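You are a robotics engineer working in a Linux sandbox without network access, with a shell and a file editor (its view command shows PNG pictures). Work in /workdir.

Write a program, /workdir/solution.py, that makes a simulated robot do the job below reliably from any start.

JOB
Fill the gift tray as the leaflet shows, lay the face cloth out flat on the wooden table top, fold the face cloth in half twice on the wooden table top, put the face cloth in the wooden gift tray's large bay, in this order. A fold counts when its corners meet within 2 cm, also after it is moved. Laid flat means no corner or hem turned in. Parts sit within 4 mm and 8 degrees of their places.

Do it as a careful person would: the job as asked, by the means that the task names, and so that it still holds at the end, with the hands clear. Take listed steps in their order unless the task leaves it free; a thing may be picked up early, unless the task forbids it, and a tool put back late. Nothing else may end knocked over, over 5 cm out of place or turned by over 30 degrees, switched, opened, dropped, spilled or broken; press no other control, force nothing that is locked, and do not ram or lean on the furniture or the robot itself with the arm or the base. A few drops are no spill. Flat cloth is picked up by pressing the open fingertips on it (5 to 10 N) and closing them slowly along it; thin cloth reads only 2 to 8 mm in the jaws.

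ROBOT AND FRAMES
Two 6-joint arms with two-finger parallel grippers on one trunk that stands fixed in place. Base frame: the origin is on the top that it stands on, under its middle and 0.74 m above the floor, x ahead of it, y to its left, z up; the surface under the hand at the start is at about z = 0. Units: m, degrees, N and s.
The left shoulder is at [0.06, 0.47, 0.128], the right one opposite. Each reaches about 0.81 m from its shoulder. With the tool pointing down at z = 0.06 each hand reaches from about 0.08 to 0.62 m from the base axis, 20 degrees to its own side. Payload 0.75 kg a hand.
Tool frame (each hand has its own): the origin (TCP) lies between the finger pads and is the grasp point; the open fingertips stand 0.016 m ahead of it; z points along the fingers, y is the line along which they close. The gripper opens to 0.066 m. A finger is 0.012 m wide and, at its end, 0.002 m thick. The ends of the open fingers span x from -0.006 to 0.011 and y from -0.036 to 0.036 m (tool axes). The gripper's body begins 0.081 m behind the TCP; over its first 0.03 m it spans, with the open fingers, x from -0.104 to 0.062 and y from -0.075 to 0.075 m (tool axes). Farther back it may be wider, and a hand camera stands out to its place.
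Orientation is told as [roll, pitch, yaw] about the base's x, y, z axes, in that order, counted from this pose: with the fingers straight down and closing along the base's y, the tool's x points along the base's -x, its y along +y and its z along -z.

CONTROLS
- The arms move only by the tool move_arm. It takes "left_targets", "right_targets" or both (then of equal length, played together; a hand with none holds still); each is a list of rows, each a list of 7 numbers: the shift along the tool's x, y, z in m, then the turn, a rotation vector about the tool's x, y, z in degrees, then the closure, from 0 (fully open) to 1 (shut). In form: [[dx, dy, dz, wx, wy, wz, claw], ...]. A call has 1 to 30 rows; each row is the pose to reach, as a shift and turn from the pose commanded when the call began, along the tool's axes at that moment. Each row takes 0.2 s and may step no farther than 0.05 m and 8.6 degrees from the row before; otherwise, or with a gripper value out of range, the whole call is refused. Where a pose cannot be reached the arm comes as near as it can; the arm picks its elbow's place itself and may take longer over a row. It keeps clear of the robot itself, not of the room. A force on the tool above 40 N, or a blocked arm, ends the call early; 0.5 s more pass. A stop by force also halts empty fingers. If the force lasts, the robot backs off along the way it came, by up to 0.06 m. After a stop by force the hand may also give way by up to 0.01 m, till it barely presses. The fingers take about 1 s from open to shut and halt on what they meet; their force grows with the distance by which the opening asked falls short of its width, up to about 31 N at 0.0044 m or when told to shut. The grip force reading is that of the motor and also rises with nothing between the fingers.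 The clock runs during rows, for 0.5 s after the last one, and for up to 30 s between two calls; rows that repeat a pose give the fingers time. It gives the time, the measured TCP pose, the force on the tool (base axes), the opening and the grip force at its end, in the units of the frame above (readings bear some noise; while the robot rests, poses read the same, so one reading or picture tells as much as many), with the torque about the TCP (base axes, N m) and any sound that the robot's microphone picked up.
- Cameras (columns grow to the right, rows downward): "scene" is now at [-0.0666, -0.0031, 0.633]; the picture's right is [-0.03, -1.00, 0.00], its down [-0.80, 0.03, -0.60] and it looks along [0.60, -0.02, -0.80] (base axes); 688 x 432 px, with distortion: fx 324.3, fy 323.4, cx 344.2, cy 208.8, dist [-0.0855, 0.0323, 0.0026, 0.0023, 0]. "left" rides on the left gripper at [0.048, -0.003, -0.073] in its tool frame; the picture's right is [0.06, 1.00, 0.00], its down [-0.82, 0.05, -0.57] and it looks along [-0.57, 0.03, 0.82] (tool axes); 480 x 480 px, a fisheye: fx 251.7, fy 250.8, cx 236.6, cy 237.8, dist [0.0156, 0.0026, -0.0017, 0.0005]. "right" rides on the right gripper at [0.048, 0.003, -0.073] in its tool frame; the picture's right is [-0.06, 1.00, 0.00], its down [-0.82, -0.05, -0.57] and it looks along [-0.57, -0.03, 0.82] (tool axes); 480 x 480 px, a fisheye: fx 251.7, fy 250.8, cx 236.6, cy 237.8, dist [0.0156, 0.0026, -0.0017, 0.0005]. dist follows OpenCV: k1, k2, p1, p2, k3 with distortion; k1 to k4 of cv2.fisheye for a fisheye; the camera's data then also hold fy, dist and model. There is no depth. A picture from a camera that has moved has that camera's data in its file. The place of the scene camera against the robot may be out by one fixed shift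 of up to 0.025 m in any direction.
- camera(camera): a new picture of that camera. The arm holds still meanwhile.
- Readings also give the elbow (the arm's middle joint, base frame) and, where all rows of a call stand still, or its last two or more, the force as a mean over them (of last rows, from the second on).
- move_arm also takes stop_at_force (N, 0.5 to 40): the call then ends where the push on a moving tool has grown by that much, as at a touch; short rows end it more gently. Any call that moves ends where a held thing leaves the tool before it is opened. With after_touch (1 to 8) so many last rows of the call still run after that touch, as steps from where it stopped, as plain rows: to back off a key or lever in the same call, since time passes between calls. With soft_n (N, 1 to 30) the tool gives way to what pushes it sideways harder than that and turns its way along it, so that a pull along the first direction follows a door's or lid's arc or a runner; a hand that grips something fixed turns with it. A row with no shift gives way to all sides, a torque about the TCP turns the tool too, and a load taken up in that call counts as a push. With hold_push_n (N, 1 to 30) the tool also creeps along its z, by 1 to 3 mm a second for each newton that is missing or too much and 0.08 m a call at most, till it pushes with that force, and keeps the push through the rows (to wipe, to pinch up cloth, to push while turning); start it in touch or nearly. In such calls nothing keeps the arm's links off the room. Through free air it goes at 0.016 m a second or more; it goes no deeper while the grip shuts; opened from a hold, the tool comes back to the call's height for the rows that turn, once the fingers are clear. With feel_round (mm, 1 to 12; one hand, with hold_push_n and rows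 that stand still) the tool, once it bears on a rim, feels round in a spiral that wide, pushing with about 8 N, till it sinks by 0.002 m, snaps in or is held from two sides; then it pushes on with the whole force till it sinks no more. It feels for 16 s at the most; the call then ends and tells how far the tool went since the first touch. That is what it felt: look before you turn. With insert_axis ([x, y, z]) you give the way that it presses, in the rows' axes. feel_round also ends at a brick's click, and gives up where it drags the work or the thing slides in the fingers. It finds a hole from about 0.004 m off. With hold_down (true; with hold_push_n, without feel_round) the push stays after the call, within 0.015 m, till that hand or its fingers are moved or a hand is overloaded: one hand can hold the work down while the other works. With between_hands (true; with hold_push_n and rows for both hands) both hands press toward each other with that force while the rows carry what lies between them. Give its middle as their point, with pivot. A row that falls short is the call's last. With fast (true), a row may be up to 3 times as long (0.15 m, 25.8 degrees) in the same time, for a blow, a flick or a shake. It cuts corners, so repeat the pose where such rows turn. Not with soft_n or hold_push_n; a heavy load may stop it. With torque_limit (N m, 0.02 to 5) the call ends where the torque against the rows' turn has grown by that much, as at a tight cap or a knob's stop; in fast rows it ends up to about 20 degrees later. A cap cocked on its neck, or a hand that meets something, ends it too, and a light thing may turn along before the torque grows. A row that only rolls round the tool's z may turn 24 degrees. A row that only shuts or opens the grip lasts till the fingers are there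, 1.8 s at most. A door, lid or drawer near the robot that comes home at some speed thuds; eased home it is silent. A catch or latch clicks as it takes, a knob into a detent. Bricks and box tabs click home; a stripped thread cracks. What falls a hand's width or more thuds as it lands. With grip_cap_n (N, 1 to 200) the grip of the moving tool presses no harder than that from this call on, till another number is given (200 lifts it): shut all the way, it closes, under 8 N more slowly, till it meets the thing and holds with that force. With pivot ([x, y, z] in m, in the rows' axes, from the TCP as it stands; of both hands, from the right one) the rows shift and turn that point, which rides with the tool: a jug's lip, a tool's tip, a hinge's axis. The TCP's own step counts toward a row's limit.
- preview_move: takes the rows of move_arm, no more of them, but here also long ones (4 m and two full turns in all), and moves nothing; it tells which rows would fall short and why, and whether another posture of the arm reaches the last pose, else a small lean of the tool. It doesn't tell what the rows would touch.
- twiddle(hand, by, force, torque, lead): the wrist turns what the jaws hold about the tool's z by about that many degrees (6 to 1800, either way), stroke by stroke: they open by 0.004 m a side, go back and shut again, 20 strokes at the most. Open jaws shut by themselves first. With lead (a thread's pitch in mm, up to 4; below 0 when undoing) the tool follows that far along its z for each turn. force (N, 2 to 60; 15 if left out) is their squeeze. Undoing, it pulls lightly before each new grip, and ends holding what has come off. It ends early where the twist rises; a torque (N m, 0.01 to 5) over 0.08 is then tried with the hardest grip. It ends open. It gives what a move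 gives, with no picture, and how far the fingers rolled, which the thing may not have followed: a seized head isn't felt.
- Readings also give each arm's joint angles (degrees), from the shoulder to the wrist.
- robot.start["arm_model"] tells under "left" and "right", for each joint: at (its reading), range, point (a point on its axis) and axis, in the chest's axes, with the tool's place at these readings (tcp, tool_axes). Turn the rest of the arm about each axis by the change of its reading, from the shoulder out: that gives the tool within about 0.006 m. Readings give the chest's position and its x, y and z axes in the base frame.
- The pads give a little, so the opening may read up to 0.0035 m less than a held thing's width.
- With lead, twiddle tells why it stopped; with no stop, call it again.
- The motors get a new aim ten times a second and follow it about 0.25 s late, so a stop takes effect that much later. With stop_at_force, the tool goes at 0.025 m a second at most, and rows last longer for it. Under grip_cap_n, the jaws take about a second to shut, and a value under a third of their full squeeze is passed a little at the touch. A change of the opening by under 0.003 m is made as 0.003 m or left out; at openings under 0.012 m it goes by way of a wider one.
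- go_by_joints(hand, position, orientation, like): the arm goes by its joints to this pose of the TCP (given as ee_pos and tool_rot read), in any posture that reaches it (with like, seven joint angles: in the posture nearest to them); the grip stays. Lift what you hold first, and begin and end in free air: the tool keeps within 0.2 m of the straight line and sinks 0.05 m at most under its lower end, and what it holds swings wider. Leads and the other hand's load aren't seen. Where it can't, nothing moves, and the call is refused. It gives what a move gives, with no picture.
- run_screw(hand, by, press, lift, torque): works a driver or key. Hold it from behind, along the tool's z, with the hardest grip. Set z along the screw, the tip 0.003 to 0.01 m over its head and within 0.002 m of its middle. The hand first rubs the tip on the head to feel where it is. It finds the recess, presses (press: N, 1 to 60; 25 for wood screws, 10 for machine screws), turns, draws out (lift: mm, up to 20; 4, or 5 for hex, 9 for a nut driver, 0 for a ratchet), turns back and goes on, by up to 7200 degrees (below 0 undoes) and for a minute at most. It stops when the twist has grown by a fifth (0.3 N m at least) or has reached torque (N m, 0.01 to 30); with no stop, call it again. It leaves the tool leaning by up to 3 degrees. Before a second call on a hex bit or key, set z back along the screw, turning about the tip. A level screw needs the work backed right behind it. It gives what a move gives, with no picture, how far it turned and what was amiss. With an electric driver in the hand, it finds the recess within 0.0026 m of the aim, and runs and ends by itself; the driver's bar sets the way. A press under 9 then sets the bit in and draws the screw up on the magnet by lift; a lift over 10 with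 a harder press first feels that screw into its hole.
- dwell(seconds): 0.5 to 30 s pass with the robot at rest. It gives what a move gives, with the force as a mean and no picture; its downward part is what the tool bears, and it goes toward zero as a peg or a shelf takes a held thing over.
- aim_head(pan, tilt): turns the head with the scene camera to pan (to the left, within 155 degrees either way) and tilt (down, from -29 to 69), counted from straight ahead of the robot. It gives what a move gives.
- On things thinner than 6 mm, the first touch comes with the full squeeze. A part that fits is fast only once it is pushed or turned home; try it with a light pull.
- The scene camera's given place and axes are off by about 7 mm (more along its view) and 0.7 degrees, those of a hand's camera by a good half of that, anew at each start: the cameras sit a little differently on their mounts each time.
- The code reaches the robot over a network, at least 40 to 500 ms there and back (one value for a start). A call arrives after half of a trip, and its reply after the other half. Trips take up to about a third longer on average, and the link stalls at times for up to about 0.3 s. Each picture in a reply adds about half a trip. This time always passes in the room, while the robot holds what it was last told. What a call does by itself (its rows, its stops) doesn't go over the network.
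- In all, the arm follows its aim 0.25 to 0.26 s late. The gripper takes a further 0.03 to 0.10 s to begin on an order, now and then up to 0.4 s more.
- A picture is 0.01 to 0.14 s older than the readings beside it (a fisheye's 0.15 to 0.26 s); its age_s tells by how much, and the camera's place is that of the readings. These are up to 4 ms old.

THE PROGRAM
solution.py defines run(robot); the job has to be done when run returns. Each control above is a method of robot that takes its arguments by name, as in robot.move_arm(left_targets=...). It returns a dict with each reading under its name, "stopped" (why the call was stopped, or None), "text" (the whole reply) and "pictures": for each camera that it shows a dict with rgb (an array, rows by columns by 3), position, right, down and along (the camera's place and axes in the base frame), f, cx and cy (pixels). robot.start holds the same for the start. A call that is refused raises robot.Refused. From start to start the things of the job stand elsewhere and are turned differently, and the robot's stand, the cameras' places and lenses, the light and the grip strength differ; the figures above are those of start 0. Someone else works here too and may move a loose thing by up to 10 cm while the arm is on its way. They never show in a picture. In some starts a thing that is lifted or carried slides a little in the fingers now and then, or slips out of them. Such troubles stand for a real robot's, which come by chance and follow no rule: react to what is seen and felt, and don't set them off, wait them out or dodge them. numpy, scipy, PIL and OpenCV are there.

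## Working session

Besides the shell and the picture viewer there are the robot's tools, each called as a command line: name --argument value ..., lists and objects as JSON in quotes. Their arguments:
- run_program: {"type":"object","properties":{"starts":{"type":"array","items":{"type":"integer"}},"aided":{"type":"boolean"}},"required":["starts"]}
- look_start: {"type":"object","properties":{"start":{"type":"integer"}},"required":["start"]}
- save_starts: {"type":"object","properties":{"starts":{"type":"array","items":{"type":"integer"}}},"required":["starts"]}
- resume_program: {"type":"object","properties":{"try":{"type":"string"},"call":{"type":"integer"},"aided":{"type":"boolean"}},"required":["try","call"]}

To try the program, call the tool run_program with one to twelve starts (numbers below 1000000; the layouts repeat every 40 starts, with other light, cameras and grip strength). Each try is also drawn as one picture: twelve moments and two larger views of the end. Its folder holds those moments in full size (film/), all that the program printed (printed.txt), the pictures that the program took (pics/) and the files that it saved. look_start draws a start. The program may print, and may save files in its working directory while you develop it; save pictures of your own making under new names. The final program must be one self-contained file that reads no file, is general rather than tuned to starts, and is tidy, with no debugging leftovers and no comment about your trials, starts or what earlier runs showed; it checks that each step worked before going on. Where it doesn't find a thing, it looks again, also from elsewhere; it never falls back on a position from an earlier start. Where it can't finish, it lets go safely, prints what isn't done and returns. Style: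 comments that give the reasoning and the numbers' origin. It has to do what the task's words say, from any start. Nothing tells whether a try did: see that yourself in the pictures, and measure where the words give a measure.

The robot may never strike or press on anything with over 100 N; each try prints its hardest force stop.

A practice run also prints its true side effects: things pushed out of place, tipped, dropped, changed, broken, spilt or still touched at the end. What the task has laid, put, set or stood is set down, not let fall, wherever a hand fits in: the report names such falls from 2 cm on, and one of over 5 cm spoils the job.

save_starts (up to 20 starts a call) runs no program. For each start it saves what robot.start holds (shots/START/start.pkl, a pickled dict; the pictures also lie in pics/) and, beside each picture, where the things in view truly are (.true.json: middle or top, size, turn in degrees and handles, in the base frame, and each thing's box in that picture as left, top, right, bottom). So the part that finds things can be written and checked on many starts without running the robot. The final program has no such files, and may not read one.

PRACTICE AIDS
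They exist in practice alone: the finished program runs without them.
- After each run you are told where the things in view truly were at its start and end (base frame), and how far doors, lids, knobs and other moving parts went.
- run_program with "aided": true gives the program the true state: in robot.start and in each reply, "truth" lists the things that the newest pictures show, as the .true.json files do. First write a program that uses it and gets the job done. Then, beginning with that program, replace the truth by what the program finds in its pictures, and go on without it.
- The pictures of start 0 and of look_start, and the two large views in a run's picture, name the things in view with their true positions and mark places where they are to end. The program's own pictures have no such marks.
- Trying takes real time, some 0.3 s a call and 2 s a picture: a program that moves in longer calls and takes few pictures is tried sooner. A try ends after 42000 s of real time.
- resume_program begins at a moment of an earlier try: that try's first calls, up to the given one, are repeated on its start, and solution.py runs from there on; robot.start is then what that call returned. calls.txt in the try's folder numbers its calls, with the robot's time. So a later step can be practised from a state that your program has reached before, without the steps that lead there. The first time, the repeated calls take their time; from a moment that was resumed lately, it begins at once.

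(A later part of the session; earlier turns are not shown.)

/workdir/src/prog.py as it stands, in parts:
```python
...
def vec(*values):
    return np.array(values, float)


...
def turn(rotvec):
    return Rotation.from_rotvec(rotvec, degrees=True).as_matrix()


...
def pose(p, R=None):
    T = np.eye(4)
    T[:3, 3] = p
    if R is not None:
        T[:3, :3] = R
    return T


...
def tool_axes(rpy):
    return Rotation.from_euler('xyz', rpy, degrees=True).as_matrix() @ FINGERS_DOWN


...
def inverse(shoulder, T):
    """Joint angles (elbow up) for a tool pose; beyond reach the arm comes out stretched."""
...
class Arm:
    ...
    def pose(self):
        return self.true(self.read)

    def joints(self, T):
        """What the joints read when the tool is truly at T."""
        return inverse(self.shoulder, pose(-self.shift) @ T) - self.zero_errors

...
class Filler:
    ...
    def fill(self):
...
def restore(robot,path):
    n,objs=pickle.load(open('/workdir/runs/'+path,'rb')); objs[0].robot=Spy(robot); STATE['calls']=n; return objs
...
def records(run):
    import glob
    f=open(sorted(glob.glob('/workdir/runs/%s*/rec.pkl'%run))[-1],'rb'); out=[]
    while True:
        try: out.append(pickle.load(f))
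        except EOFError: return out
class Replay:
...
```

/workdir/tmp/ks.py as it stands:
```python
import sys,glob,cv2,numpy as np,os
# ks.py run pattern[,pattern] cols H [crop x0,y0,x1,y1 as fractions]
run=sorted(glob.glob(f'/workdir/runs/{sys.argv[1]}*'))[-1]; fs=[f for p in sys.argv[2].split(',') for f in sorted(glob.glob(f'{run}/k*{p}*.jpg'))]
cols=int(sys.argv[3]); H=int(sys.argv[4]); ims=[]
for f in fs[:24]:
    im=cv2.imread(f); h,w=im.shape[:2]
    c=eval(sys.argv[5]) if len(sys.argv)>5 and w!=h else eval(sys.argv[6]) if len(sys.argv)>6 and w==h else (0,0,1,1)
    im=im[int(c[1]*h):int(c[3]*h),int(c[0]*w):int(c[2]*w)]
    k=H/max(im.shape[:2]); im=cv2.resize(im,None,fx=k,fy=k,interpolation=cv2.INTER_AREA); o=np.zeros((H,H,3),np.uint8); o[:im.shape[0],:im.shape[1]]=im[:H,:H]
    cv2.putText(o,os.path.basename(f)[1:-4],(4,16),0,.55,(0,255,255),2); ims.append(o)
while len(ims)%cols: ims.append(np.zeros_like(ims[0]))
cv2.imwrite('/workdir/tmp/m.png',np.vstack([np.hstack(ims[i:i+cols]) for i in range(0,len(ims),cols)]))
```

run_program --starts '[1,2,4,5,6,7,8,35]' --aided true

```text
start 1: the program ran to its end; ended at 589 s after 633 calls; force stops 0; side effects: none; picture: runs/025_start1/film.png
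truly, at the start (base frame, m): wooden gift tray middle [0.316, 0.44, 0.018], turned -90.0 degrees; slatted soap dish middle [0.486, 0.535, 0.024], turned -90.0 degrees; blossom bath soap middle [0.5, 0.456, 0.021], turned 0.0 degrees; hand balm tin middle [0.52, 0.246, 0.017], turned -67.0 degrees; face cloth middle [0.419, -0.371, 0.007], its own corners [[0.399, -0.419, 0.008], [0.55, -0.534, 0.024], [0.338, -0.333, 0.008], [0.325, -0.194, 0.003]], 62% lying open; wooden table top top [0.346, 0.12, 0.0], turned -90.0 degrees; wooden gift tray's large bay top [0.316, 0.487, 0.006], turned -90.0 degrees; gift board middle [0.486, 0.45, 0.004], turned -90.0 degrees; bath gift leaflet middle [0.636, 0.55, 0.133], turned -90.0 degrees
truly, at the end (base frame, m): wooden gift tray middle [0.315, 0.442, 0.018], turned -90.0 degrees; slatted soap dish middle [0.35, 0.343, 0.022], turned -90.0 degrees; blossom bath soap middle [0.349, 0.344, 0.045], turned 90.0 degrees; hand balm tin middle [0.259, 0.342, 0.023], turned -56.0 degrees; face cloth middle [0.419, -0.371, 0.007], its own corners [[0.399, -0.419, 0.008], [0.55, -0.534, 0.024], [0.338, -0.333, 0.008], [0.325, -0.194, 0.003]], 62% lying open; wooden table top top [0.346, 0.12, 0.0], turned -90.0 degrees; wooden gift tray's large bay top [0.315, 0.489, 0.006], turned -90.0 degrees; microwave door middle [0.346, -0.804, 0.311], turned to 0.0 degrees (shut 0.0, open 100.0); gift board middle [0.486, 0.45, 0.004], turned -90.0 degrees; microwave turntable middle [0.512, -0.812, 0.219], turned to 0.0 degrees (shut 0.0, open 90.0)
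truly, parts that move: microwave door turns from 0 (shut) to 100 (open) degrees: 0 at the start, 0 to 0 on the way, 0 at the end; microwave turntable turns from 0 (shut) to 90 (open) degrees: 0 at the start, 0 to 0 on the way, 0 at the end

start 2: the program ran to its end; ended at 213 s after 162 calls; force stops 0; side effects: none; picture: runs/025_start2/film.png
truly, at the start (base frame, m): wooden gift tray middle [0.316, 0.34, 0.018], turned -90.0 degrees; slatted soap dish middle [0.486, 0.435, 0.024], turned -90.0 degrees; blossom bath soap middle [0.486, 0.345, 0.021], turned -90.0 degrees; hand balm tin middle [0.365, 0.549, 0.017], turned -16.0 degrees; face cloth middle [0.472, -0.449, 0.007], its own corners [[0.483, -0.5, 0.008], [0.672, -0.513, 0.024], [0.385, -0.462, 0.008], [0.296, -0.353, 0.003]], 62% lying open; wooden table top top [0.346, 0.02, 0.0], turned -90.0 degrees; wooden gift tray's large bay top [0.316, 0.387, 0.006], turned -90.0 degrees; gift board middle [0.486, 0.35, 0.004], turned -90.0 degrees
truly, at the end (base frame, m): wooden gift tray middle [0.316, 0.34, 0.018], turned -90.0 degrees; slatted soap dish middle [0.351, 0.24, 0.022], turned -90.0 degrees; blossom bath soap middle [0.35, 0.241, 0.045], turned -90.0 degrees; hand balm tin middle [0.261, 0.24, 0.023], turned -18.0 degrees; face cloth middle [0.472, -0.449, 0.007], its own corners [[0.483, -0.5, 0.008], [0.672, -0.513, 0.024], [0.385, -0.462, 0.008], [0.296, -0.353, 0.003]], 62% lying open; wooden table top top [0.346, 0.02, 0.0], turned -90.0 degrees; wooden gift tray's large bay top [0.316, 0.387, 0.006], turned -90.0 degrees; microwave door middle [0.346, -0.904, 0.311], turned to 0.0 degrees (shut 0.0, open 100.0)
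truly, parts that move: microwave door turns from 0 (shut) to 100 (open) degrees: 0 at the start, 0 to 0 on the way, 0 at the end

start 4: the program ran to its end; ended at 224 s after 187 calls; force stops 0; side effects: none; picture: runs/025_start4/film.png
truly, at the start (base frame, m): wooden gift tray middle [0.316, 0.44, 0.018], turned -90.0 degrees; slatted soap dish middle [0.486, 0.535, 0.024], turned -90.0 degrees; blossom bath soap middle [0.486, 0.445, 0.021], turned -90.0 degrees; hand balm tin middle [0.513, 0.206, 0.017], turned 143.0 degrees; face cloth middle [0.466, -0.383, 0.007], its own corners [[0.457, -0.434, 0.008], [0.628, -0.515, 0.024], [0.38, -0.362, 0.008], [0.337, -0.228, 0.003]], 62% lying open; wooden table top top [0.346, 0.12, 0.0], turned -90.0 degrees; wooden gift tray's large bay top [0.316, 0.487, 0.006], turned -90.0 degrees
truly, at the end (base frame, m): wooden gift tray middle [0.316, 0.44, 0.018], turned -90.0 degrees; slatted soap dish middle [0.352, 0.341, 0.022], turned -90.0 degrees; blossom bath soap middle [0.351, 0.342, 0.045], turned -90.0 degrees; hand balm tin middle [0.261, 0.341, 0.023], turned 156.0 degrees; face cloth middle [0.466, -0.383, 0.007], its own corners [[0.457, -0.434, 0.008], [0.628, -0.515, 0.024], [0.38, -0.362, 0.008], [0.337, -0.228, 0.003]], 62% lying open; wooden table top top [0.346, 0.12, 0.0], turned -90.0 degrees; wooden gift tray's large bay top [0.316, 0.487, 0.006], turned -90.0 degrees; microwave door middle [0.346, -0.804, 0.311], turned to 0.0 degrees (shut 0.0, open 100.0); gift board middle [0.486, 0.45, 0.004], turned -90.0 degrees; microwave turntable middle [0.511, -0.812, 0.219], turned to 0.0 degrees (shut 0.0, open 90.0)
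truly, parts that move: microwave door turns from 0 (shut) to 100 (open) degrees: 0 at the start, 0 to 0 on the way, 0 at the end; microwave turntable turns from 0 (shut) to 90 (open) degrees: 0 at the start, 0 to 0 on the way, 0 at the end

start 5: the program ran to its end; ended at 211 s after 165 calls; force stops 0; side effects: none; picture: runs/025_start5/film.png
truly, at the start (base frame, m): wooden gift tray middle [0.316, 0.44, 0.018], turned -90.0 degrees; slatted soap dish middle [0.486, 0.535, 0.024], turned -90.0 degrees; blossom bath soap middle [0.486, 0.445, 0.021], turned -90.0 degrees; hand balm tin middle [0.468, 0.321, 0.025], turned -104.0 degrees; face cloth middle [0.432, -0.371, 0.007], its own corners [[0.433, -0.423, 0.008], [0.616, -0.472, 0.024], [0.344, -0.367, 0.008], [0.277, -0.244, 0.003]], 62% lying open; wooden table top top [0.346, 0.12, 0.0], turned -90.0 degrees; wooden gift tray's large bay top [0.316, 0.487, 0.006], turned -90.0 degrees; gift board middle [0.486, 0.45, 0.004], turned -90.0 degrees; microwave door middle [0.346, -0.804, 0.311], turned to 0.0 degrees (shut 0.0, open 100.0); bath gift leaflet middle [0.648, 0.547, 0.133], turned -89.0 degrees; top left sink unit drawer middle [0.375, -0.891, 0.047], slid to 0.0 (shut 0.0, open 0.475)
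truly, at the end (base frame, m): wooden gift tray middle [0.315, 0.44, 0.018], turned -90.0 degrees; slatted soap dish middle [0.35, 0.339, 0.022], turned -90.0 degrees; blossom bath soap middle [0.35, 0.339, 0.045], turned -91.0 degrees; hand balm tin middle [0.26, 0.34, 0.023], turned -98.0 degrees; face cloth middle [0.432, -0.371, 0.007], its own corners [[0.433, -0.423, 0.008], [0.616, -0.472, 0.024], [0.344, -0.367, 0.008], [0.277, -0.244, 0.003]], 62% lying open; wooden table top top [0.346, 0.12, 0.0], turned -90.0 degrees; wooden gift tray's large bay top [0.316, 0.487, 0.006], turned -90.0 degrees; microwave door middle [0.346, -0.804, 0.311], turned to 0.0 degrees (shut 0.0, open 100.0); gift board middle [0.486, 0.45, 0.004], turned -90.0 degrees
truly, parts that move: microwave door turns from 0 (shut) to 100 (open) degrees: 0 at the start, 0 to 0 on the way, 0 at the end; top left sink unit drawer slides from 0 (shut) to 475 (open) mm: 0 at the start, 0 to 0 on the way, 0 at the end

start 6: the program crashed; ended at 56 s after 36 calls; force stops 0; side effects: none; picture: runs/025_start6/film.png
truly, at the start (base frame, m): wooden gift tray middle [0.316, 0.44, 0.018], turned -90.0 degrees; slatted soap dish middle [0.474, 0.566, 0.02], turned -170.0 degrees; blossom bath soap middle [0.486, 0.445, 0.021], turned -90.0 degrees; hand balm tin middle [0.499, 0.38, 0.025], turned 95.0 degrees; face cloth middle [0.404, -0.35, 0.007], its own corners [[0.391, -0.401, 0.008], [0.554, -0.497, 0.024], [0.32, -0.323, 0.008], [0.289, -0.185, 0.003]], 61% lying open; wooden table top top [0.346, 0.12, 0.0], turned -90.0 degrees; wooden gift tray's large bay top [0.316, 0.487, 0.006], turned -90.0 degrees; gift board middle [0.486, 0.45, 0.004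], turned -90.0 degrees; bath gift leaflet middle [0.636, 0.55, 0.133], turned -90.0 degrees
truly, at the end (base frame, m): wooden gift tray middle [0.316, 0.44, 0.018], turned -90.0 degrees; slatted soap dish middle [0.474, 0.566, 0.02], turned -170.0 degrees; blossom bath soap middle [0.486, 0.445, 0.021], turned -90.0 degrees; hand balm tin middle [0.499, 0.38, 0.025], turned 95.0 degrees; face cloth middle [0.404, -0.35, 0.007], its own corners [[0.391, -0.401, 0.008], [0.554, -0.497, 0.024], [0.32, -0.323, 0.008], [0.289, -0.185, 0.003]], 61% lying open; wooden table top top [0.346, 0.12, 0.0], turned -90.0 degrees; wooden gift tray's large bay top [0.316, 0.487, 0.006], turned -90.0 degrees; bath gift leaflet middle [0.636, 0.55, 0.133], turned -90.0 degrees; gift board middle [0.486, 0.45, 0.004], turned -90.0 degrees; microwave door middle [0.346, -0.804, 0.311], turned to 0.0 degrees (shut 0.0, open 100.0)
truly, parts that move: microwave door turns from 0 (shut) to 100 (open) degrees: 0 at the start, 0 to 0 on the way, 0 at the end
Traceback (most recent call last):
  File "solution.py", line 6, in run
    f=Filler(body,tray); f.fill(); park(body,body.left); checkpoint('filled',body,f); body.look()
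                         ~~~~~~^^
  File "/workdir/src/prog.py", line 1049, in fill
    held = None if part.pose is None else self.pick(part)
                                          ~~~~~~~~~^^^^^^
  File "/workdir/src/prog.py", line 953, in pick
    body.go(arm, pose(rise * part.pose[:3, 2]) @ part.pose @ grip)
    ~~~~~~~^^^^^^^^^^^^^^^^^^^^^^^^^^^^^^^^^^^^^^^^^^^^^^^^^^^^^^^
  File "/workdir/src/prog.py", line 663, in go
    return self.move({arm: [(T, opening) for T in poses]}, **options)
           ~~~~~~~~~^^^^^^^^^^^^^^^^^^^^^^^^^^^^^^^^^^^^^^^^^^^^^^^^^
  File "/workdir/src/prog.py", line 624, in move
    plans = {arm: list(zip(arm.commands([T for T, _ in path[1:]]), path[1:])) for arm, path in paths.items()}
                           ~~~~~~~~~~~~^^^^^^^^^^^^^^^^^^^^^^^^^^
  File "/workdir/src/prog.py", line 576, in commands
    raise Trouble('the %s hand cannot reach %s' % (self.side, T[:3, 3].round(2)))
prog.Trouble: the left hand cannot reach [0.48 0.57 0.09]

start 7: the program ran to its end; ended at 177 s after 139 calls; force stops 0; side effects: none; picture: runs/025_start7/film.png
truly, at the start (base frame, m): wooden gift tray middle [0.313, 0.457, 0.018], turned -90.0 degrees; slatted soap dish middle [0.486, 0.535, 0.024], turned -90.0 degrees; blossom bath soap middle [0.486, 0.445, 0.021], turned -90.0 degrees; hand balm tin middle [0.485, 0.304, 0.022], turned 140.0 degrees; face cloth middle [0.493, -0.362, 0.007], its own corners [[0.492, -0.414, 0.008], [0.672, -0.471, 0.024], [0.405, -0.354, 0.008], [0.345, -0.227, 0.003]], 62% lying open; wooden table top top [0.346, 0.12, 0.0], turned -90.0 degrees; wooden gift tray's large bay top [0.313, 0.504, 0.006], turned -90.0 degrees; gift board middle [0.486, 0.45, 0.004], turned -90.0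 degrees; bath gift leaflet middle [0.64, 0.553, 0.133], turned -91.0 degrees
truly, at the end (base frame, m): wooden gift tray middle [0.311, 0.458, 0.018], turned -91.0 degrees; slatted soap dish middle [0.346, 0.358, 0.022], turned -91.0 degrees; blossom bath soap middle [0.346, 0.358, 0.045], turned -91.0 degrees; hand balm tin middle [0.252, 0.359, 0.023], turned 149.0 degrees; face cloth middle [0.493, -0.362, 0.007], its own corners [[0.492, -0.414, 0.008], [0.672, -0.471, 0.024], [0.405, -0.354, 0.008], [0.345, -0.227, 0.003]], 62% lying open; wooden table top top [0.346, 0.12, 0.0], turned -90.0 degrees; wooden gift tray's large bay top [0.312, 0.505, 0.006], turned -91.0 degrees; microwave door middle [0.346, -0.804, 0.311], turned to 0.0 degrees (shut 0.0, open 100.0); gift board middle [0.486, 0.45, 0.004], turned -90.0 degrees; microwave turntable middle [0.512, -0.812, 0.219], turned to 0.0 degrees (shut 0.0, open 90.0)
truly, parts that move: microwave door turns from 0 (shut) to 100 (open) degrees: 0 at the start, 0 to 0 on the way, 0 at the end; microwave turntable turns from 0 (shut) to 90 (open) degrees: 0 at the start, 0 to 0 on the way, 0 at the end

start 8: the program ran to its end; ended at 264 s after 196 calls; force stops 0; side effects: none; picture: runs/025_start8/film.png
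truly, at the start (base frame, m): wooden gift tray middle [0.316, 0.39, 0.018], turned -90.0 degrees; slatted soap dish middle [0.486, 0.485, 0.024], turned -90.0 degrees; blossom bath soap middle [0.486, 0.395, 0.021], turned -90.0 degrees; hand balm tin middle [0.469, 0.248, 0.021], turned 28.0 degrees; face cloth middle [0.39, -0.416, 0.007], its own corners [[0.381, -0.468, 0.008], [0.551, -0.55, 0.024], [0.304, -0.395, 0.008], [0.262, -0.261, 0.003]], 62% lying open; wooden table top top [0.346, 0.07, 0.0], turned -90.0 degrees; wooden gift tray's large bay top [0.316, 0.437, 0.006], turned -90.0 degrees; gift board middle [0.486, 0.4, 0.004], turned -90.0 degrees; bath gift leaflet middle [0.636, 0.5, 0.133], turned -90.0 degrees
truly, at the end (base frame, m): wooden gift tray middle [0.317, 0.39, 0.018], turned -90.0 degrees; slatted soap dish middle [0.352, 0.291, 0.022], turned -90.0 degrees; blossom bath soap middle [0.351, 0.291, 0.045], turned -91.0 degrees; hand balm tin middle [0.261, 0.29, 0.023], turned 38.0 degrees; face cloth middle [0.39, -0.416, 0.007], its own corners [[0.381, -0.468, 0.008], [0.551, -0.55, 0.024], [0.304, -0.395, 0.008], [0.262, -0.261, 0.003]], 62% lying open; wooden table top top [0.346, 0.07, 0.0], turned -90.0 degrees; wooden gift tray's large bay top [0.317, 0.437, 0.006], turned -90.0 degrees; microwave door middle [0.346, -0.854, 0.311], turned to 0.0 degrees (shut 0.0, open 100.0); gift board middle [0.486, 0.4, 0.004], turned -90.0 degrees
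truly, parts that move: microwave door turns from 0 (shut) to 100 (open) degrees: 0 at the start, 0 to 0 on the way, 0 at the end

start 35: the program ran to its end; ended at 195 s after 177 calls; force stops 0; side effects: none; picture: runs/025_start35/film.png
truly, at the start (base frame, m): wooden gift tray middle [0.311, 0.374, 0.018], turned 92.0 degrees; slatted soap dish middle [0.486, 0.535, 0.024], turned -90.0 degrees; blossom bath soap middle [0.486, 0.445, 0.021], turned -90.0 degrees; hand balm tin middle [0.475, 0.38, 0.025], turned 170.0 degrees; face cloth middle [0.414, -0.384, 0.007], its own corners [[0.399, -0.434, 0.008], [0.559, -0.535, 0.024], [0.33, -0.354, 0.008], [0.304, -0.216, 0.003]], 62% lying open; wooden table top top [0.346, 0.12, 0.0], turned -90.0 degrees; wooden gift tray's large bay top [0.313, 0.327, 0.006], turned 92.0 degrees; gift board middle [0.486, 0.45, 0.004], turned -90.0 degrees; bath gift leaflet middle [0.649, 0.556, 0.133], turned -89.0 degrees
truly, at the end (base frame, m): wooden gift tray middle [0.31, 0.374, 0.018], turned 93.0 degrees; slatted soap dish middle [0.268, 0.473, 0.022], turned -87.0 degrees; blossom bath soap middle [0.267, 0.472, 0.045], turned -87.0 degrees; hand balm tin middle [0.361, 0.477, 0.023], turned 176.0 degrees; face cloth middle [0.414, -0.384, 0.007], its own corners [[0.399, -0.434, 0.008], [0.559, -0.535, 0.024], [0.33, -0.354, 0.008], [0.304, -0.216, 0.003]], 62% lying open; wooden table top top [0.346, 0.12, 0.0], turned -90.0 degrees; wooden gift tray's large bay top [0.312, 0.327, 0.006], turned 93.0 degrees; microwave door middle [0.346, -0.804, 0.311], turned to 0.0 degrees (shut 0.0, open 100.0); gift board middle [0.486, 0.45, 0.004], turned -90.0 degrees; microwave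 turntable middle [0.511, -0.812, 0.219], turned to 0.0 degrees (shut 0.0, open 90.0)
truly, parts that move: microwave door turns from 0 (shut) to 100 (open) degrees: 0 at the start, 0 to 0 on the way, 0 at the end; microwave turntable turns from 0 (shut) to 90 (open) degrees: 0 at the start, 0 to 0 on the way, 0 at the end
```

```bash
cd /workdir && grep -E "put|RESULT|met|find" runs/025_start1/log.txt | cut -c1-110 | awk 'NR<75'; tail -8 runs/025_start6/log.txt | cut -c1-140
```

```text
 31  42.4 met 0.71/647 0.78/638 0.80/629 0.87/484 0.81/662 0.72/594 0.67/482 0.72/579 0.76/525 tray [317.3 441
 33  48.8 find soap dish 0.71 [491.9 541.9 1.0]
 33  48.8 find soap 0.97 [512.7 467.4 -3.4]
 33  48.8 find tin 0.82 [520.0 246.2 2.8]
 49  69.1 put soap dish [2.3 0.0 48.6](0.8 -0.9 -0.3) [0.0 0.0 0.0]
 59  77.7 put soap dish [-0.8 -0.3 13.1](-0.5 0.2 -0.0) [0.0 0.0 0.0]
 62  80.9 put soap dish [-0.7 0.2 6.6](-0.4 0.5 -0.0) [0.0 0.0 0.0]
 70  87.5 put soap dish [0.7 -0.8 12.6](-0.3 0.1 0.4) [1.0 0.1 0.0]
 77  93.2 put soap dish [0.7 0.5 13.2](0.1 0.0 -0.1) [1.0 0.1 0.0]
 80  96.8 put soap dish [1.7 1.0 5.1](0.3 -1.6 0.0) [1.0 0.1 0.0]
 84 100.0 put soap dish [0.1 -0.2 13.7](-0.0 -0.2 0.1) [-0.3 -0.3 0.0]
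 87 103.7 put soap dish [1.8 1.1 4.2](0.6 -3.0 0.1) [-0.3 -0.3 0.0]
 95 110.3 put soap dish [-1.2 0.2 12.6](0.6 -3.1 0.3) [-1.1 -0.5 0.0]
100 114.3 put soap dish [-1.3 0.2 12.8](0.5 0.5 0.1) [-1.1 -0.5 0.0]
103 117.4 put soap dish [-1.2 -0.1 7.8](-0.4 0.9 -0.5) [-1.1 -0.5 0.0]
112 124.8 put soap dish [0.2 0.9 13.3](0.3 -0.3 -0.0) [0.3 -0.1 0.0]
115 128.3 put soap dish [1.5 0.1 6.0](0.2 -1.5 -0.1) [0.3 -0.1 0.0]
118 130.7 put soap dish [0.1 -0.3 13.2](-0.5 0.8 0.0) [-0.8 -0.1 0.0]
121 134.4 put soap dish [2.2 -0.1 4.2](0.5 -2.6 0.3) [-0.8 -0.1 0.0]
132 143.3 put soap dish [-0.6 0.3 13.0](-0.0 -0.0 0.2) [-1.5 -0.2 0.0]
138 151.4 RESULT soap dish [-1.3 0.4 0.7](-0.2 -0.0 -0.1)
154 172.2 put soap [2.0 -0.6 33.5](1.7 -0.5 -0.4) [0.0 0.0 0.0]
165 181.3 put soap [2.9 1.1 9.2](-0.4 0.2 0.1) [0.0 0.0 0.0]
174 188.4 put soap [-0.4 -0.1 10.3](-0.0 0.2 -0.1) [0.0 0.0 0.0]
177 192.0 put soap [3.0 0.1 1.2](-0.0 -0.2 0.8) [0.0 0.0 0.0]
184 197.5 put soap [-0.8 0.4 9.5](-0.3 0.0 -0.1) [-1.0 -0.0 0.0]
187 200.7 put soap [0.3 -0.9 3.4](0.2 5.8 -0.5) [-1.0 -0.0 0.0]
192 204.6 put soap [0.3 -0.4 9.8](-0.5 -0.3 -0.2) [0.4 0.1 0.0]
195 207.5 put soap [-0.4 -0.2 6.1](-0.3 1.2 -0.1) [0.4 0.1 0.0]
206 216.4 put soap [0.4 -0.2 10.1](0.3 -0.0 -0.1) [1.2 0.4 0.0]
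209 219.4 put soap [1.0 2.1 4.2](0.4 0.7 0.2) [1.2 0.4 0.0]
213 223.4 RESULT soap [3.1 1.5 -0.3](0.2 -0.5 0.5)
226 236.0 put soap [-1.9 -0.2 31.2](0.3 -0.7 -1.1) [0.0 0.0 0.0]
237 245.0 put soap [2.1 0.9 10.3](-0.4 0.1 0.2) [0.0 0.0 0.0]
245 251.4 put soap [0.3 0.2 9.8](0.2 -0.1 -0.3) [0.0 0.0 0.0]
248 255.0 put soap [3.2 1.2 0.8](-0.0 -0.1 -0.1) [0.0 0.0 0.0]
257 262.2 put soap [-1.4 0.1 9.4](0.4 -0.1 0.2) [-0.9 -0.4 0.0]
260 265.2 put soap [-2.8 1.2 5.6](0.4 2.0 0.8) [-0.9 -0.4 0.0]
271 274.1 put soap [1.0 -1.0 8.9](-0.0 0.0 -0.4) [0.4 -0.5 0.0]
274 276.9 put soap [-0.6 1.4 4.7](0.1 2.6 0.5) [0.4 -0.5 0.0]
285 285.7 put soap [0.2 -0.1 10.3](0.2 0.1 -0.1) [1.1 -0.8 0.0]
289 288.7 put soap [1.7 -0.8 9.5](0.0 0.0 -0.0) [1.1 -0.8 0.0]
292 292.1 put soap [3.2 -0.4 0.2](0.4 1.0 0.6) [1.1 -0.8 0.0]
299 297.6 put soap [-0.3 -0.2 9.7](0.0 -0.1 0.3) [-0.3 -0.4 0.0]
302 300.5 put soap [2.4 -1.6 6.0](-0.3 0.7 0.1) [-0.3 -0.4 0.0]
308 305.2 put soap [-0.2 0.2 10.6](-0.4 -0.1 0.2) [-0.9 0.5 0.0]
311 308.2 put soap [-1.0 0.9 4.9](0.1 2.3 0.6) [-0.9 0.5 0.0]
319 314.6 put soap [-0.1 0.0 9.5](0.6 -0.1 -0.1) [0.4 -0.0 0.0]
325 321.3 RESULT soap [-4.2 0.4 3.6](0.6 6.1 0.7)
337 333.8 put soap [-2.6 -0.1 29.3](0.4 -0.6 -0.1) [0.0 0.0 0.0]
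348 342.9 put soap [0.8 0.4 9.1](-0.2 0.5 -0.0) [0.0 0.0 0.0]
351 345.8 put soap [-2.1 2.2 4.7](0.5 3.9 0.1) [0.0 0.0 0.0]
358 351.2 put soap [0.6 -0.3 10.0](-0.5 0.2 0.1) [0.9 -0.4 0.0]
361 354.1 put soap [-0.5 0.2 5.6](0.1 1.4 0.1) [0.9 -0.4 0.0]
370 361.1 put soap [0.7 -0.6 9.9](0.2 0.1 -0.1) [1.5 -0.4 0.0]
373 364.0 put soap [1.4 -0.2 5.6](0.1 1.1 0.1) [1.5 -0.4 0.0]
379 368.9 put soap [0.7 -0.7 10.3](-0.1 -0.0 -0.1) [-0.1 -0.1 0.0]
382 372.0 put soap [-0.2 0.5 5.1](0.1 2.4 0.1) [-0.1 -0.1 0.0]
391 379.2 put soap [0.3 -0.4 10.1](0.4 -0.2 -0.0) [0.9 -0.3 0.0]
394 382.1 put soap [2.2 -0.1 5.9](0.7 0.8 0.1) [0.9 -0.3 0.0]
405 391.0 put soap [-1.9 0.6 9.6](0.6 -0.1 0.2) [-0.4 -0.5 0.0]
416 399.7 put soap [1.8 2.2 9.8](0.3 -0.4 0.4) [-0.4 -0.5 0.0]
427 408.4 put soap [1.0 1.1 10.4](0.3 -0.3 0.1) [-0.4 -0.5 0.0]
438 417.2 put soap [1.2 1.1 10.9](0.5 -0.6 0.1) [-0.4 -0.5 0.0]
449 426.1 put soap [-0.3 1.3 9.3](0.3 0.0 0.3) [-0.4 -0.5 0.0]
463 439.5 RESULT soap [1.3 2.0 0.5](0.2 1.3 0.3)
479 458.0 put tin [-6.2 -1.5 55.2](0.1 1.2 -0.0) [0.0 0.0 0.0]
490 467.9 put tin [1.8 0.6 14.2](0.3 -0.4 -0.0) [0.0 0.0 0.0]
501 476.8 put tin [1.1 2.4 12.4](0.3 -0.1 -0.0) [0.0 0.0 0.0]
509 483.2 put tin [0.3 -0.4 12.7](0.2 -0.2 -0.0) [0.0 0.0 0.0]
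512 486.5 put tin [3.3 -0.1 10.0](-0.5 -2.7 -0.0) [0.0 0.0 0.0]
523 495.4 put tin [-0.0 -0.4 12.4](-0.1 -0.4 -0.0) [-1.0 0.1 0.0]
526 497.8 put tin [-1.1 0.9 13.7](0.1 -0.3 -0.0) [-1.0 0.1 0.0]
529 500.9 put tin [-0.1 1.4 8.3](0.4 -0.8 -0.0) [-1.0 0.1 0.0]
 31  43.0 CHECKPOINT cal
 31  43.0 TRUE tray [0.316, 0.44, 0.018] -90.0
 32  49.7    l 2 aim [200.0 620.0 240.0] err [2.7 0.8 2.5](0.3 -0.7 -0.1) w 0.0660 
 33  49.7 find soap dish 0.62 [482.0 561.5 4.1]
 33  49.7 find soap 0.93 [500.3 446.2 1.4]
 33  49.7 find tin 0.73 [512.5 378.8 4.0]
 34  54.5    l 15 aim [481.7 564.0 105.2] err [5.4 -7.4 4.6](0.2 -1.0 -0.5) w 0.0660 
 36  55.7    see soap dish 0.81 179 [1.9 -2.1 0.4](-1.8 -0.9 -1.6) tilt 8.0
```

```bash
cd /workdir && for s in 2 4 5 7 8 35; do echo == $s; grep -E "put|RESULT|left the" runs/025_start$s/log.txt | cut -c11-90 | awk '{printf "%s | ", $0} /RESULT/{print ""}' | sed 's/put //g; s/\[0.0 0.0 0.0\]//g; s/([^)]*)//g; s/soap dish//g; s/  */ /g'; done
```

```text
== 2
 [1.8 0.3 47.5] | [-1.0 -0.1 13.5] | [2.1 1.2 3.2] | [-0.9 0.2 13.8] [-0.9 -0.3 0.0] | [-1.1 0.7 -0.0] [-0.9 -0.3 0.0] | RESULT [-1.2 0.4 0.5] | 
soap [2.7 5.3 31.8] | soap [0.6 -1.6 10.7] | soap [-0.2 0.0 9.6] | soap [0.8 0.2 0.3] | RESULT soap [-0.1 -0.1 0.7] | 
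tin [8.6 4.7 65.0] | tin [0.6 -0.3 11.9] | tin [0.4 1.3 6.7] | tin [-0.5 -1.2 13.1] [-0.3 -1.0 0.0] | tin [-0.8 1.0 7.0] [-0.3 -1.0 0.0] | RESULT tin [1.4 0.8 -0.6] | 
== 4
 [2.2 2.5 50.4] | [-0.8 -0.4 13.5] | [-1.2 -0.6 5.6] | [0.9 0.7 12.9] [0.9 0.3 0.0] | [-0.8 0.9 0.4] [0.9 0.3 0.0] | RESULT [-1.3 1.0 0.7] | 
soap [2.2 1.1 32.9] | soap [0.5 0.2 9.9] | soap [-1.1 1.1 5.0] | soap [0.3 -0.5 9.9] [0.9 -0.3 0.0] | soap [2.7 0.4 0.5] [0.9 -0.3 0.0] | RESULT soap [-0.1 0.6 0.8] | 
 l 16 aim [475.8 225.7 93.7] err [217.4 -112.6 -6.7] w 0.0026 | RESULT tin None | 
tin [-0.3 0.9 61.9] | tin [-0.9 -0.7 12.4] | tin [-0.2 -0.2 12.7] | tin [-0.6 0.7 5.0] | tin [-1.2 0.4 13.4] [-1.0 -0.1 0.0] | tin [1.1 0.7 6.2] [-1.0 -0.1 0.0] | RESULT tin [1.0 0.7 -0.3] | 
== 5
 [2.2 3.7 49.1] | [0.9 -0.3 13.3] | [-0.0 1.0 3.0] | [-2.5 0.9 11.9] [-0.9 -0.4 0.0] | [-1.6 -0.1 12.9] [-0.9 -0.4 0.0] | [-0.3 -0.6 0.6] [-0.9 -0.4 0.0] | RESULT [-1.0 -0.6 1.0] | 
soap [0.4 1.7 32.8] | soap [0.8 0.1 10.5] | soap [1.5 0.4 -0.0] | RESULT soap [0.4 0.1 0.7] | 
tin [1.1 3.8 58.2] | tin [1.6 -0.3 12.1] | tin [0.5 0.2 12.3] | tin [-0.3 1.8 5.8] | tin [-0.7 -1.9 13.5] [-0.8 -0.6 0.0] | tin [-0.7 -0.6 12.4] [-0.8 -0.6 0.0] | tin [-1.0 0.7 4.9] [-0.8 -0.6 0.0] | RESULT tin [0.8 -0.1 -0.2] | 
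== 7
 [1.1 0.6 48.4] | [-0.4 -0.1 12.5] | [0.4 0.9 0.4] | RESULT [0.5 0.7 0.6] | 
soap [-1.1 2.4 30.0] | soap [0.3 0.2 9.3] | soap [1.3 0.7 0.2] | RESULT soap [0.8 0.5 0.6] | 
tin [0.2 3.4 59.3] | tin [1.5 -0.1 11.5] | tin [-0.1 0.1 12.8] | tin [0.7 0.3 3.1] | tin [-0.1 -0.9 13.8] [-0.7 -0.7 0.0] | tin [1.4 0.4 -1.2] [-0.7 -0.7 0.0] | RESULT tin [0.1 0.3 -0.9] | 
== 8
 [2.8 1.3 49.4] | [0.4 -0.2 14.3] | [0.1 0.6 0.7] | RESULT [0.0 0.5 0.5] | 
soap [0.8 2.3 33.4] | soap [0.2 0.6 10.8] | soap [2.2 -1.8 6.5] | soap [-2.4 1.4 10.3] [-0.5 0.8 0.0] | soap [-0.1 0.6 9.9] [-0.5 0.8 0.0] | soap [-1.9 2.3 5.7] [-0.5 0.8 0.0] | soap [1.2 -0.4 10.6] [0.5 -0.1 0.0] | soap [1.2 0.2 0.5] [0.5 -0.1 0.0] | RESULT soap [-0.7 -0.2 0.4] | 
tin [-0.2 0.1 61.3] | tin [-1.3 1.4 11.7] | tin [-2.0 1.8 12.0] | tin [-0.2 0.2 11.9] | tin [-0.2 1.2 7.3] | tin [-1.0 0.1 13.1] [-0.9 -0.4 0.0] | tin [0.2 0.3 1.1] [-0.9 -0.4 0.0] | RESULT tin [1.5 -0.1 -1.0] | 
== 35
 [-1.1 -1.7 45.1] | [0.5 -0.1 12.8] | [1.4 0.1 2.7] | [-0.5 1.1 13.1] [-1.0 -0.1 0.0] | [-1.1 -0.6 12.6] [-1.0 -0.1 0.0] | [-5.8 0.8 5.6] [-1.0 -0.1 0.0] | [0.2 -0.8 12.8] [0.4 -0.2 0.0] | [-0.9 0.6 -0.0] [0.4 -0.2 0.0] | RESULT [-1.3 0.6 1.0] | 
soap [0.8 -0.9 31.4] | soap [-0.3 0.2 9.2] | soap [0.3 -0.8 0.9] | RESULT soap [-0.3 -0.9 1.3] | 
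tin [1.5 -4.1 58.6] | tin [2.9 0.5 12.5] | tin [1.0 -0.6 12.8] | tin [0.4 -0.3 13.5] | tin [-2.6 1.0 7.0] | tin [1.4 0.1 12.8] [1.0 -0.2 0.0] | tin [2.3 1.2 -0.9] [1.0 -0.2 0.0] | RESULT tin [1.1 1.1 -0.3] | 
```

```bash
cd /workdir && cat > tmp/fr.py <<'EOF'
import sys; sys.path.insert(0,'/workdir/src')
from prog import *
R=records(sys.argv[1]); a,b=int(sys.argv[2]),int(sys.argv[3])
sh=vec(0.06,0.47,0.128); rd=lambda r: pose(r['left_ee_pos'],tool_axes(r['left_tool_rot']))
cmd=rd(R[0][2]); np.set_printoptions(precision=2,suppress=True,linewidth=200,sign=' ',floatmode='fixed')
pq=None
for i,(n,k,r) in enumerate(R):
    if n=='move_arm' and 'left_targets' in k:
        row=k['left_targets'][-1]; cmd=cmd@pose(row[:3],turn(row[3:6]))
        q=inverse(sh,rd(r)); c=inverse(sh,cmd)
        if a<=i<=b: print(i,len(k['left_targets']),'dq',q-pq,'trail',c-q,'S' if r['stopped'] else '', 'F',np.round(r['left_force'],1))
        pq=q
    elif a<=i<=b and n=='dwell': print(i,'dwell',inverse(sh,rd(r))-pq)
EOF
python3 tmp/fr.py 025_start1 40 80; python3 - <<'EOF'
import sys; sys.path.insert(0,'/workdir/src')
from prog import *
R=records('025_start1'); print(R[50][2]['text'][:900]); print(R[50][2]['left_ee_pos'],R[50][2]['left_tool_rot'],R[50][2]['left_joint angles'])
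EOF
```

```text
40 1 dq [-0.04 -0.25 -0.02  0.34  0.22 -0.00] trail [-0.06 -1.20  0.02  0.64  0.03  0.22]  F [ 4.80  0.90 -4.80]
41 1 dq [-0.04 -0.05  0.01  0.03  0.34  0.12] trail [-0.04 -1.21 -0.20  0.11 -0.25  0.32]  F [-0.80  0.30 -5.80]
42 1 dq [ 0.05 -0.01 -0.30 -0.08  0.02  0.09] trail [ 0.04 -1.20 -0.10 -0.07 -0.77  0.34]  F [ 0.30  0.00 -3.50]
43 dwell [-0.00 -0.02 -0.04 -0.02 -0.04  0.01]
45 5 dq [-0.02  1.94  1.90 -1.00 -4.95  1.04] trail [ 0.03  0.23  0.57  0.45 -0.40 -0.27]  F [ 1.30 -0.20  4.00]
46 1 dq [ 0.01  0.04 -0.01 -0.01 -0.02  0.02] trail [ 0.01  0.19  0.58  0.46 -0.38 -0.29]  F [ 1.90  1.20  4.30]
47 14 dq [-38.40 -23.18  19.03  14.92   5.39 -47.65] trail [ 0.08 -0.67  0.57 -0.10 -0.01  0.27]  F [ 7.40 -3.20 -1.60]
48 dwell [ 0.00  0.01  0.01  0.00 -0.02 -0.00]
50 3 dq [ 0.52  3.56  3.94  0.29 -7.42 -1.08] trail [ 0.40  0.72  0.20 -0.20 -0.35  0.40]  F [ 1.60 -1.00  3.20]
51 1 dq [-0.03  0.71  0.05  0.05 -0.05  0.03] trail [ 0.59  0.51 -0.55 -0.86  0.19  0.90]  F [-4.00  1.90 -0.60]
52 1 dq [ 0.43  0.11 -0.49 -1.07  0.52  0.59] trail [ 0.35 -0.60 -0.49 -0.44 -0.13  0.82]  F [-1.70  0.30 -5.90]
53 1 dq [ 0.05 -0.02 -0.01  0.10 -0.04  0.27] trail [-0.00 -0.90 -0.18 -0.03 -0.58  0.15]  F [-0.70 -0.50 -4.60]
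54 1 dq [-0.09 -0.27 -0.04  0.27 -0.52 -0.15] trail [-0.20 -0.93  0.20  0.02 -0.34 -0.06]  F [ 3.60 -2.50 -2.90]
55 1 dq [-0.15 -0.29  0.07  0.14  0.05 -0.42] trail [-0.24 -0.66  0.24 -0.07  0.11  0.16]  F [ 5.00 -1.70 -3.60]
56 1 dq [-0.05  0.05 -0.00 -0.22  0.35  0.49] trail [-0.23  0.29  0.28 -0.29 -0.05  0.07]  F [-1.90  0.00  1.40]
57 1 dq [-0.04  0.26  0.01  0.02 -0.05 -0.09] trail [-0.13  0.24  0.31  0.14 -0.50 -0.25]  F [-1.70  0.30  2.10]
58 dwell [ 0.07  0.08 -0.01 -0.14 -0.00  0.26]
60 7 dq [ 0.11  1.00  0.56  0.57 -1.43 -0.60] trail [-0.58  1.59  0.89  1.15 -2.27 -1.32] S F [-0.40  0.90 -2.60]
61 dwell [-0.06 -0.01  0.02 -0.01 -0.01  0.05]
63 1 dq [-0.44 -0.71 -0.86  0.82  1.71 -0.78] trail [-0.40  0.90  0.69  1.10 -2.68 -1.18]  F [ 0.80  0.70 -6.40]
64 1 dq [-0.05 -0.24  0.05  0.07 -0.39 -0.07] trail [-0.09  1.20  1.32  0.53 -2.81 -0.70]  F [ 6.70 -3.80 -1.90]
65 1 dq [ 0.11 -0.00  0.15 -0.41  0.02  0.39] trail [-0.08  2.21  1.31  0.76 -2.94 -0.85]  F [-1.10  0.20  1.10]
66 1 dq [ 0.00  0.12  0.01  0.24 -0.02 -0.10] trail [-0.10  2.35  1.31  1.05 -3.04 -1.18]  F [ 0.30  0.20  3.80]
67 1 dq [-0.02  0.01  0.01  0.17 -0.07 -0.35] trail [-0.10  2.47  1.32  0.86 -3.09 -0.89]  F [ 0.40  0.10  4.30]
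68 1 dq [ 0.05  0.15  0.02 -0.47 -0.17  0.19] trail [-0.11  2.44  1.30  0.83 -2.97 -0.65]  F [ 0.90 -0.80  3.30]
69 dwell [-0.06  0.01 -0.01  0.06  0.02 -0.20]
71 1 dq [ 0.04  0.03  0.05  0.27  0.17  0.59] trail [-0.13  2.04  1.27  1.05 -2.77 -1.12]  F [ 1.70 -1.20 -0.30]
72 1 dq [-0.02  0.01  0.04  0.05 -0.40 -0.45] trail [-0.35  1.51  0.97  1.00 -2.74 -1.12]  F [ 5.50 -2.50 -1.40]
73 1 dq [-0.15  0.01 -0.01  0.14  0.07 -0.16] trail [-0.26  1.30  0.58  0.56 -2.32 -0.89]  F [ 1.00  0.00 -4.80]
74 1 dq [ 0.03 -0.01 -0.10 -0.47  0.39  0.20] trail [ 0.00  1.19  0.60  0.78 -2.46 -0.71]  F [ 1.80 -1.10 -6.20]
75 1 dq [ 0.05 -0.19  0.09  0.39 -0.07  0.06] trail [ 0.04  1.28  0.59  0.93 -2.88 -1.01]  F [ 2.00 -0.90 -3.60]
76 dwell [ 0.01  0.02 -0.02 -0.00  0.00  0.01]
78 7 dq [ 0.13  1.28  0.51  0.24 -1.84 -0.28] trail [-0.19  3.25  1.83  1.85 -4.38 -2.27] S F [ 1.00 -1.30 -1.20]
79 dwell [-0.17 -0.01 -0.06  0.34  0.48 -0.71]
time: 70.8
left_ee_pos: [0.3521, 0.3422, 0.0608]
left_tool_rot: [-1.3, -15.4, 1.7]
left_force: [1.6, -1.0, 3.2]
left_wrist_torque: [0.06, 0.14, 0.05]
left_grip_width: 0.0553
left_finger_force: 11.4
left_joint angles: [27.6, -5.8, 0.0, 132.4, -9.9, 39.6, 35.9]
left_elbow: [0.086, 0.457, 0.432]
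right_ee_pos: [0.2195, -0.5026, 0.2564]
right_tool_rot: [0.9, 0.4, -0.3]
right_force: [-3.0, 0.4, -4.2]
right_wrist_torque: [0.06, -0.12, 0.02]
right_grip_width: 0.0661
right_finger_force: 0.0
right_joint angles: [-12.5, -36.5, 0.0, 116.6, 0.8, 100.5, -12.2]
right_elbow: [-0.067, -0.4421, 0.4049]
left joints allow a turn about the tool's z of: [210.0, -140.0]
chest position: [0.0, 0.0, 0.128]
chest axes: [[1.0, 0.0, 0.0], [0.0, 1.0, 0.0], [0.0, 0.0, 1.0]]
head pan, tilt: [7.9, 55.0]
[0.3521, 0.3422, 0.0608] [-1.3, -15.4, 1.7] [27.6, -5.8, 0.0, 132.4, -9.9, 39.6, 35.9]
```

```bash
cd /workdir && mkdir -p tmp/rp && cat > tmp/rp6.py <<'EOF'
import sys,os; sys.path.insert(0,'/workdir/src'); os.chdir('/workdir/tmp/rp')
from prog import *
body,tray=restore(Replay('025_start6',31),'025_start6/cp_cal.pkl')
f=Filler(body,tray)
old=Arm.reaches
def r(s,T):
    ok=old(s,T)
    if not ok: print(T[:3,3].round(3),s.joints(T).round())
    return ok
Arm.reaches=r
try: f.fill()
except Trouble as e: print(e)
print(body.left.joints(body.left.aim).round())
EOF
python3 tmp/rp6.py; python3 tmp/ks.py 025_start6 dish 1 500
```

```text
[0.482 0.566 0.086] [  16.   29.   76.   -6.   93. -172.]
the left hand cannot reach [0.48 0.57 0.09]
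[  10.   18.   91.    7.   75. -100.]
```

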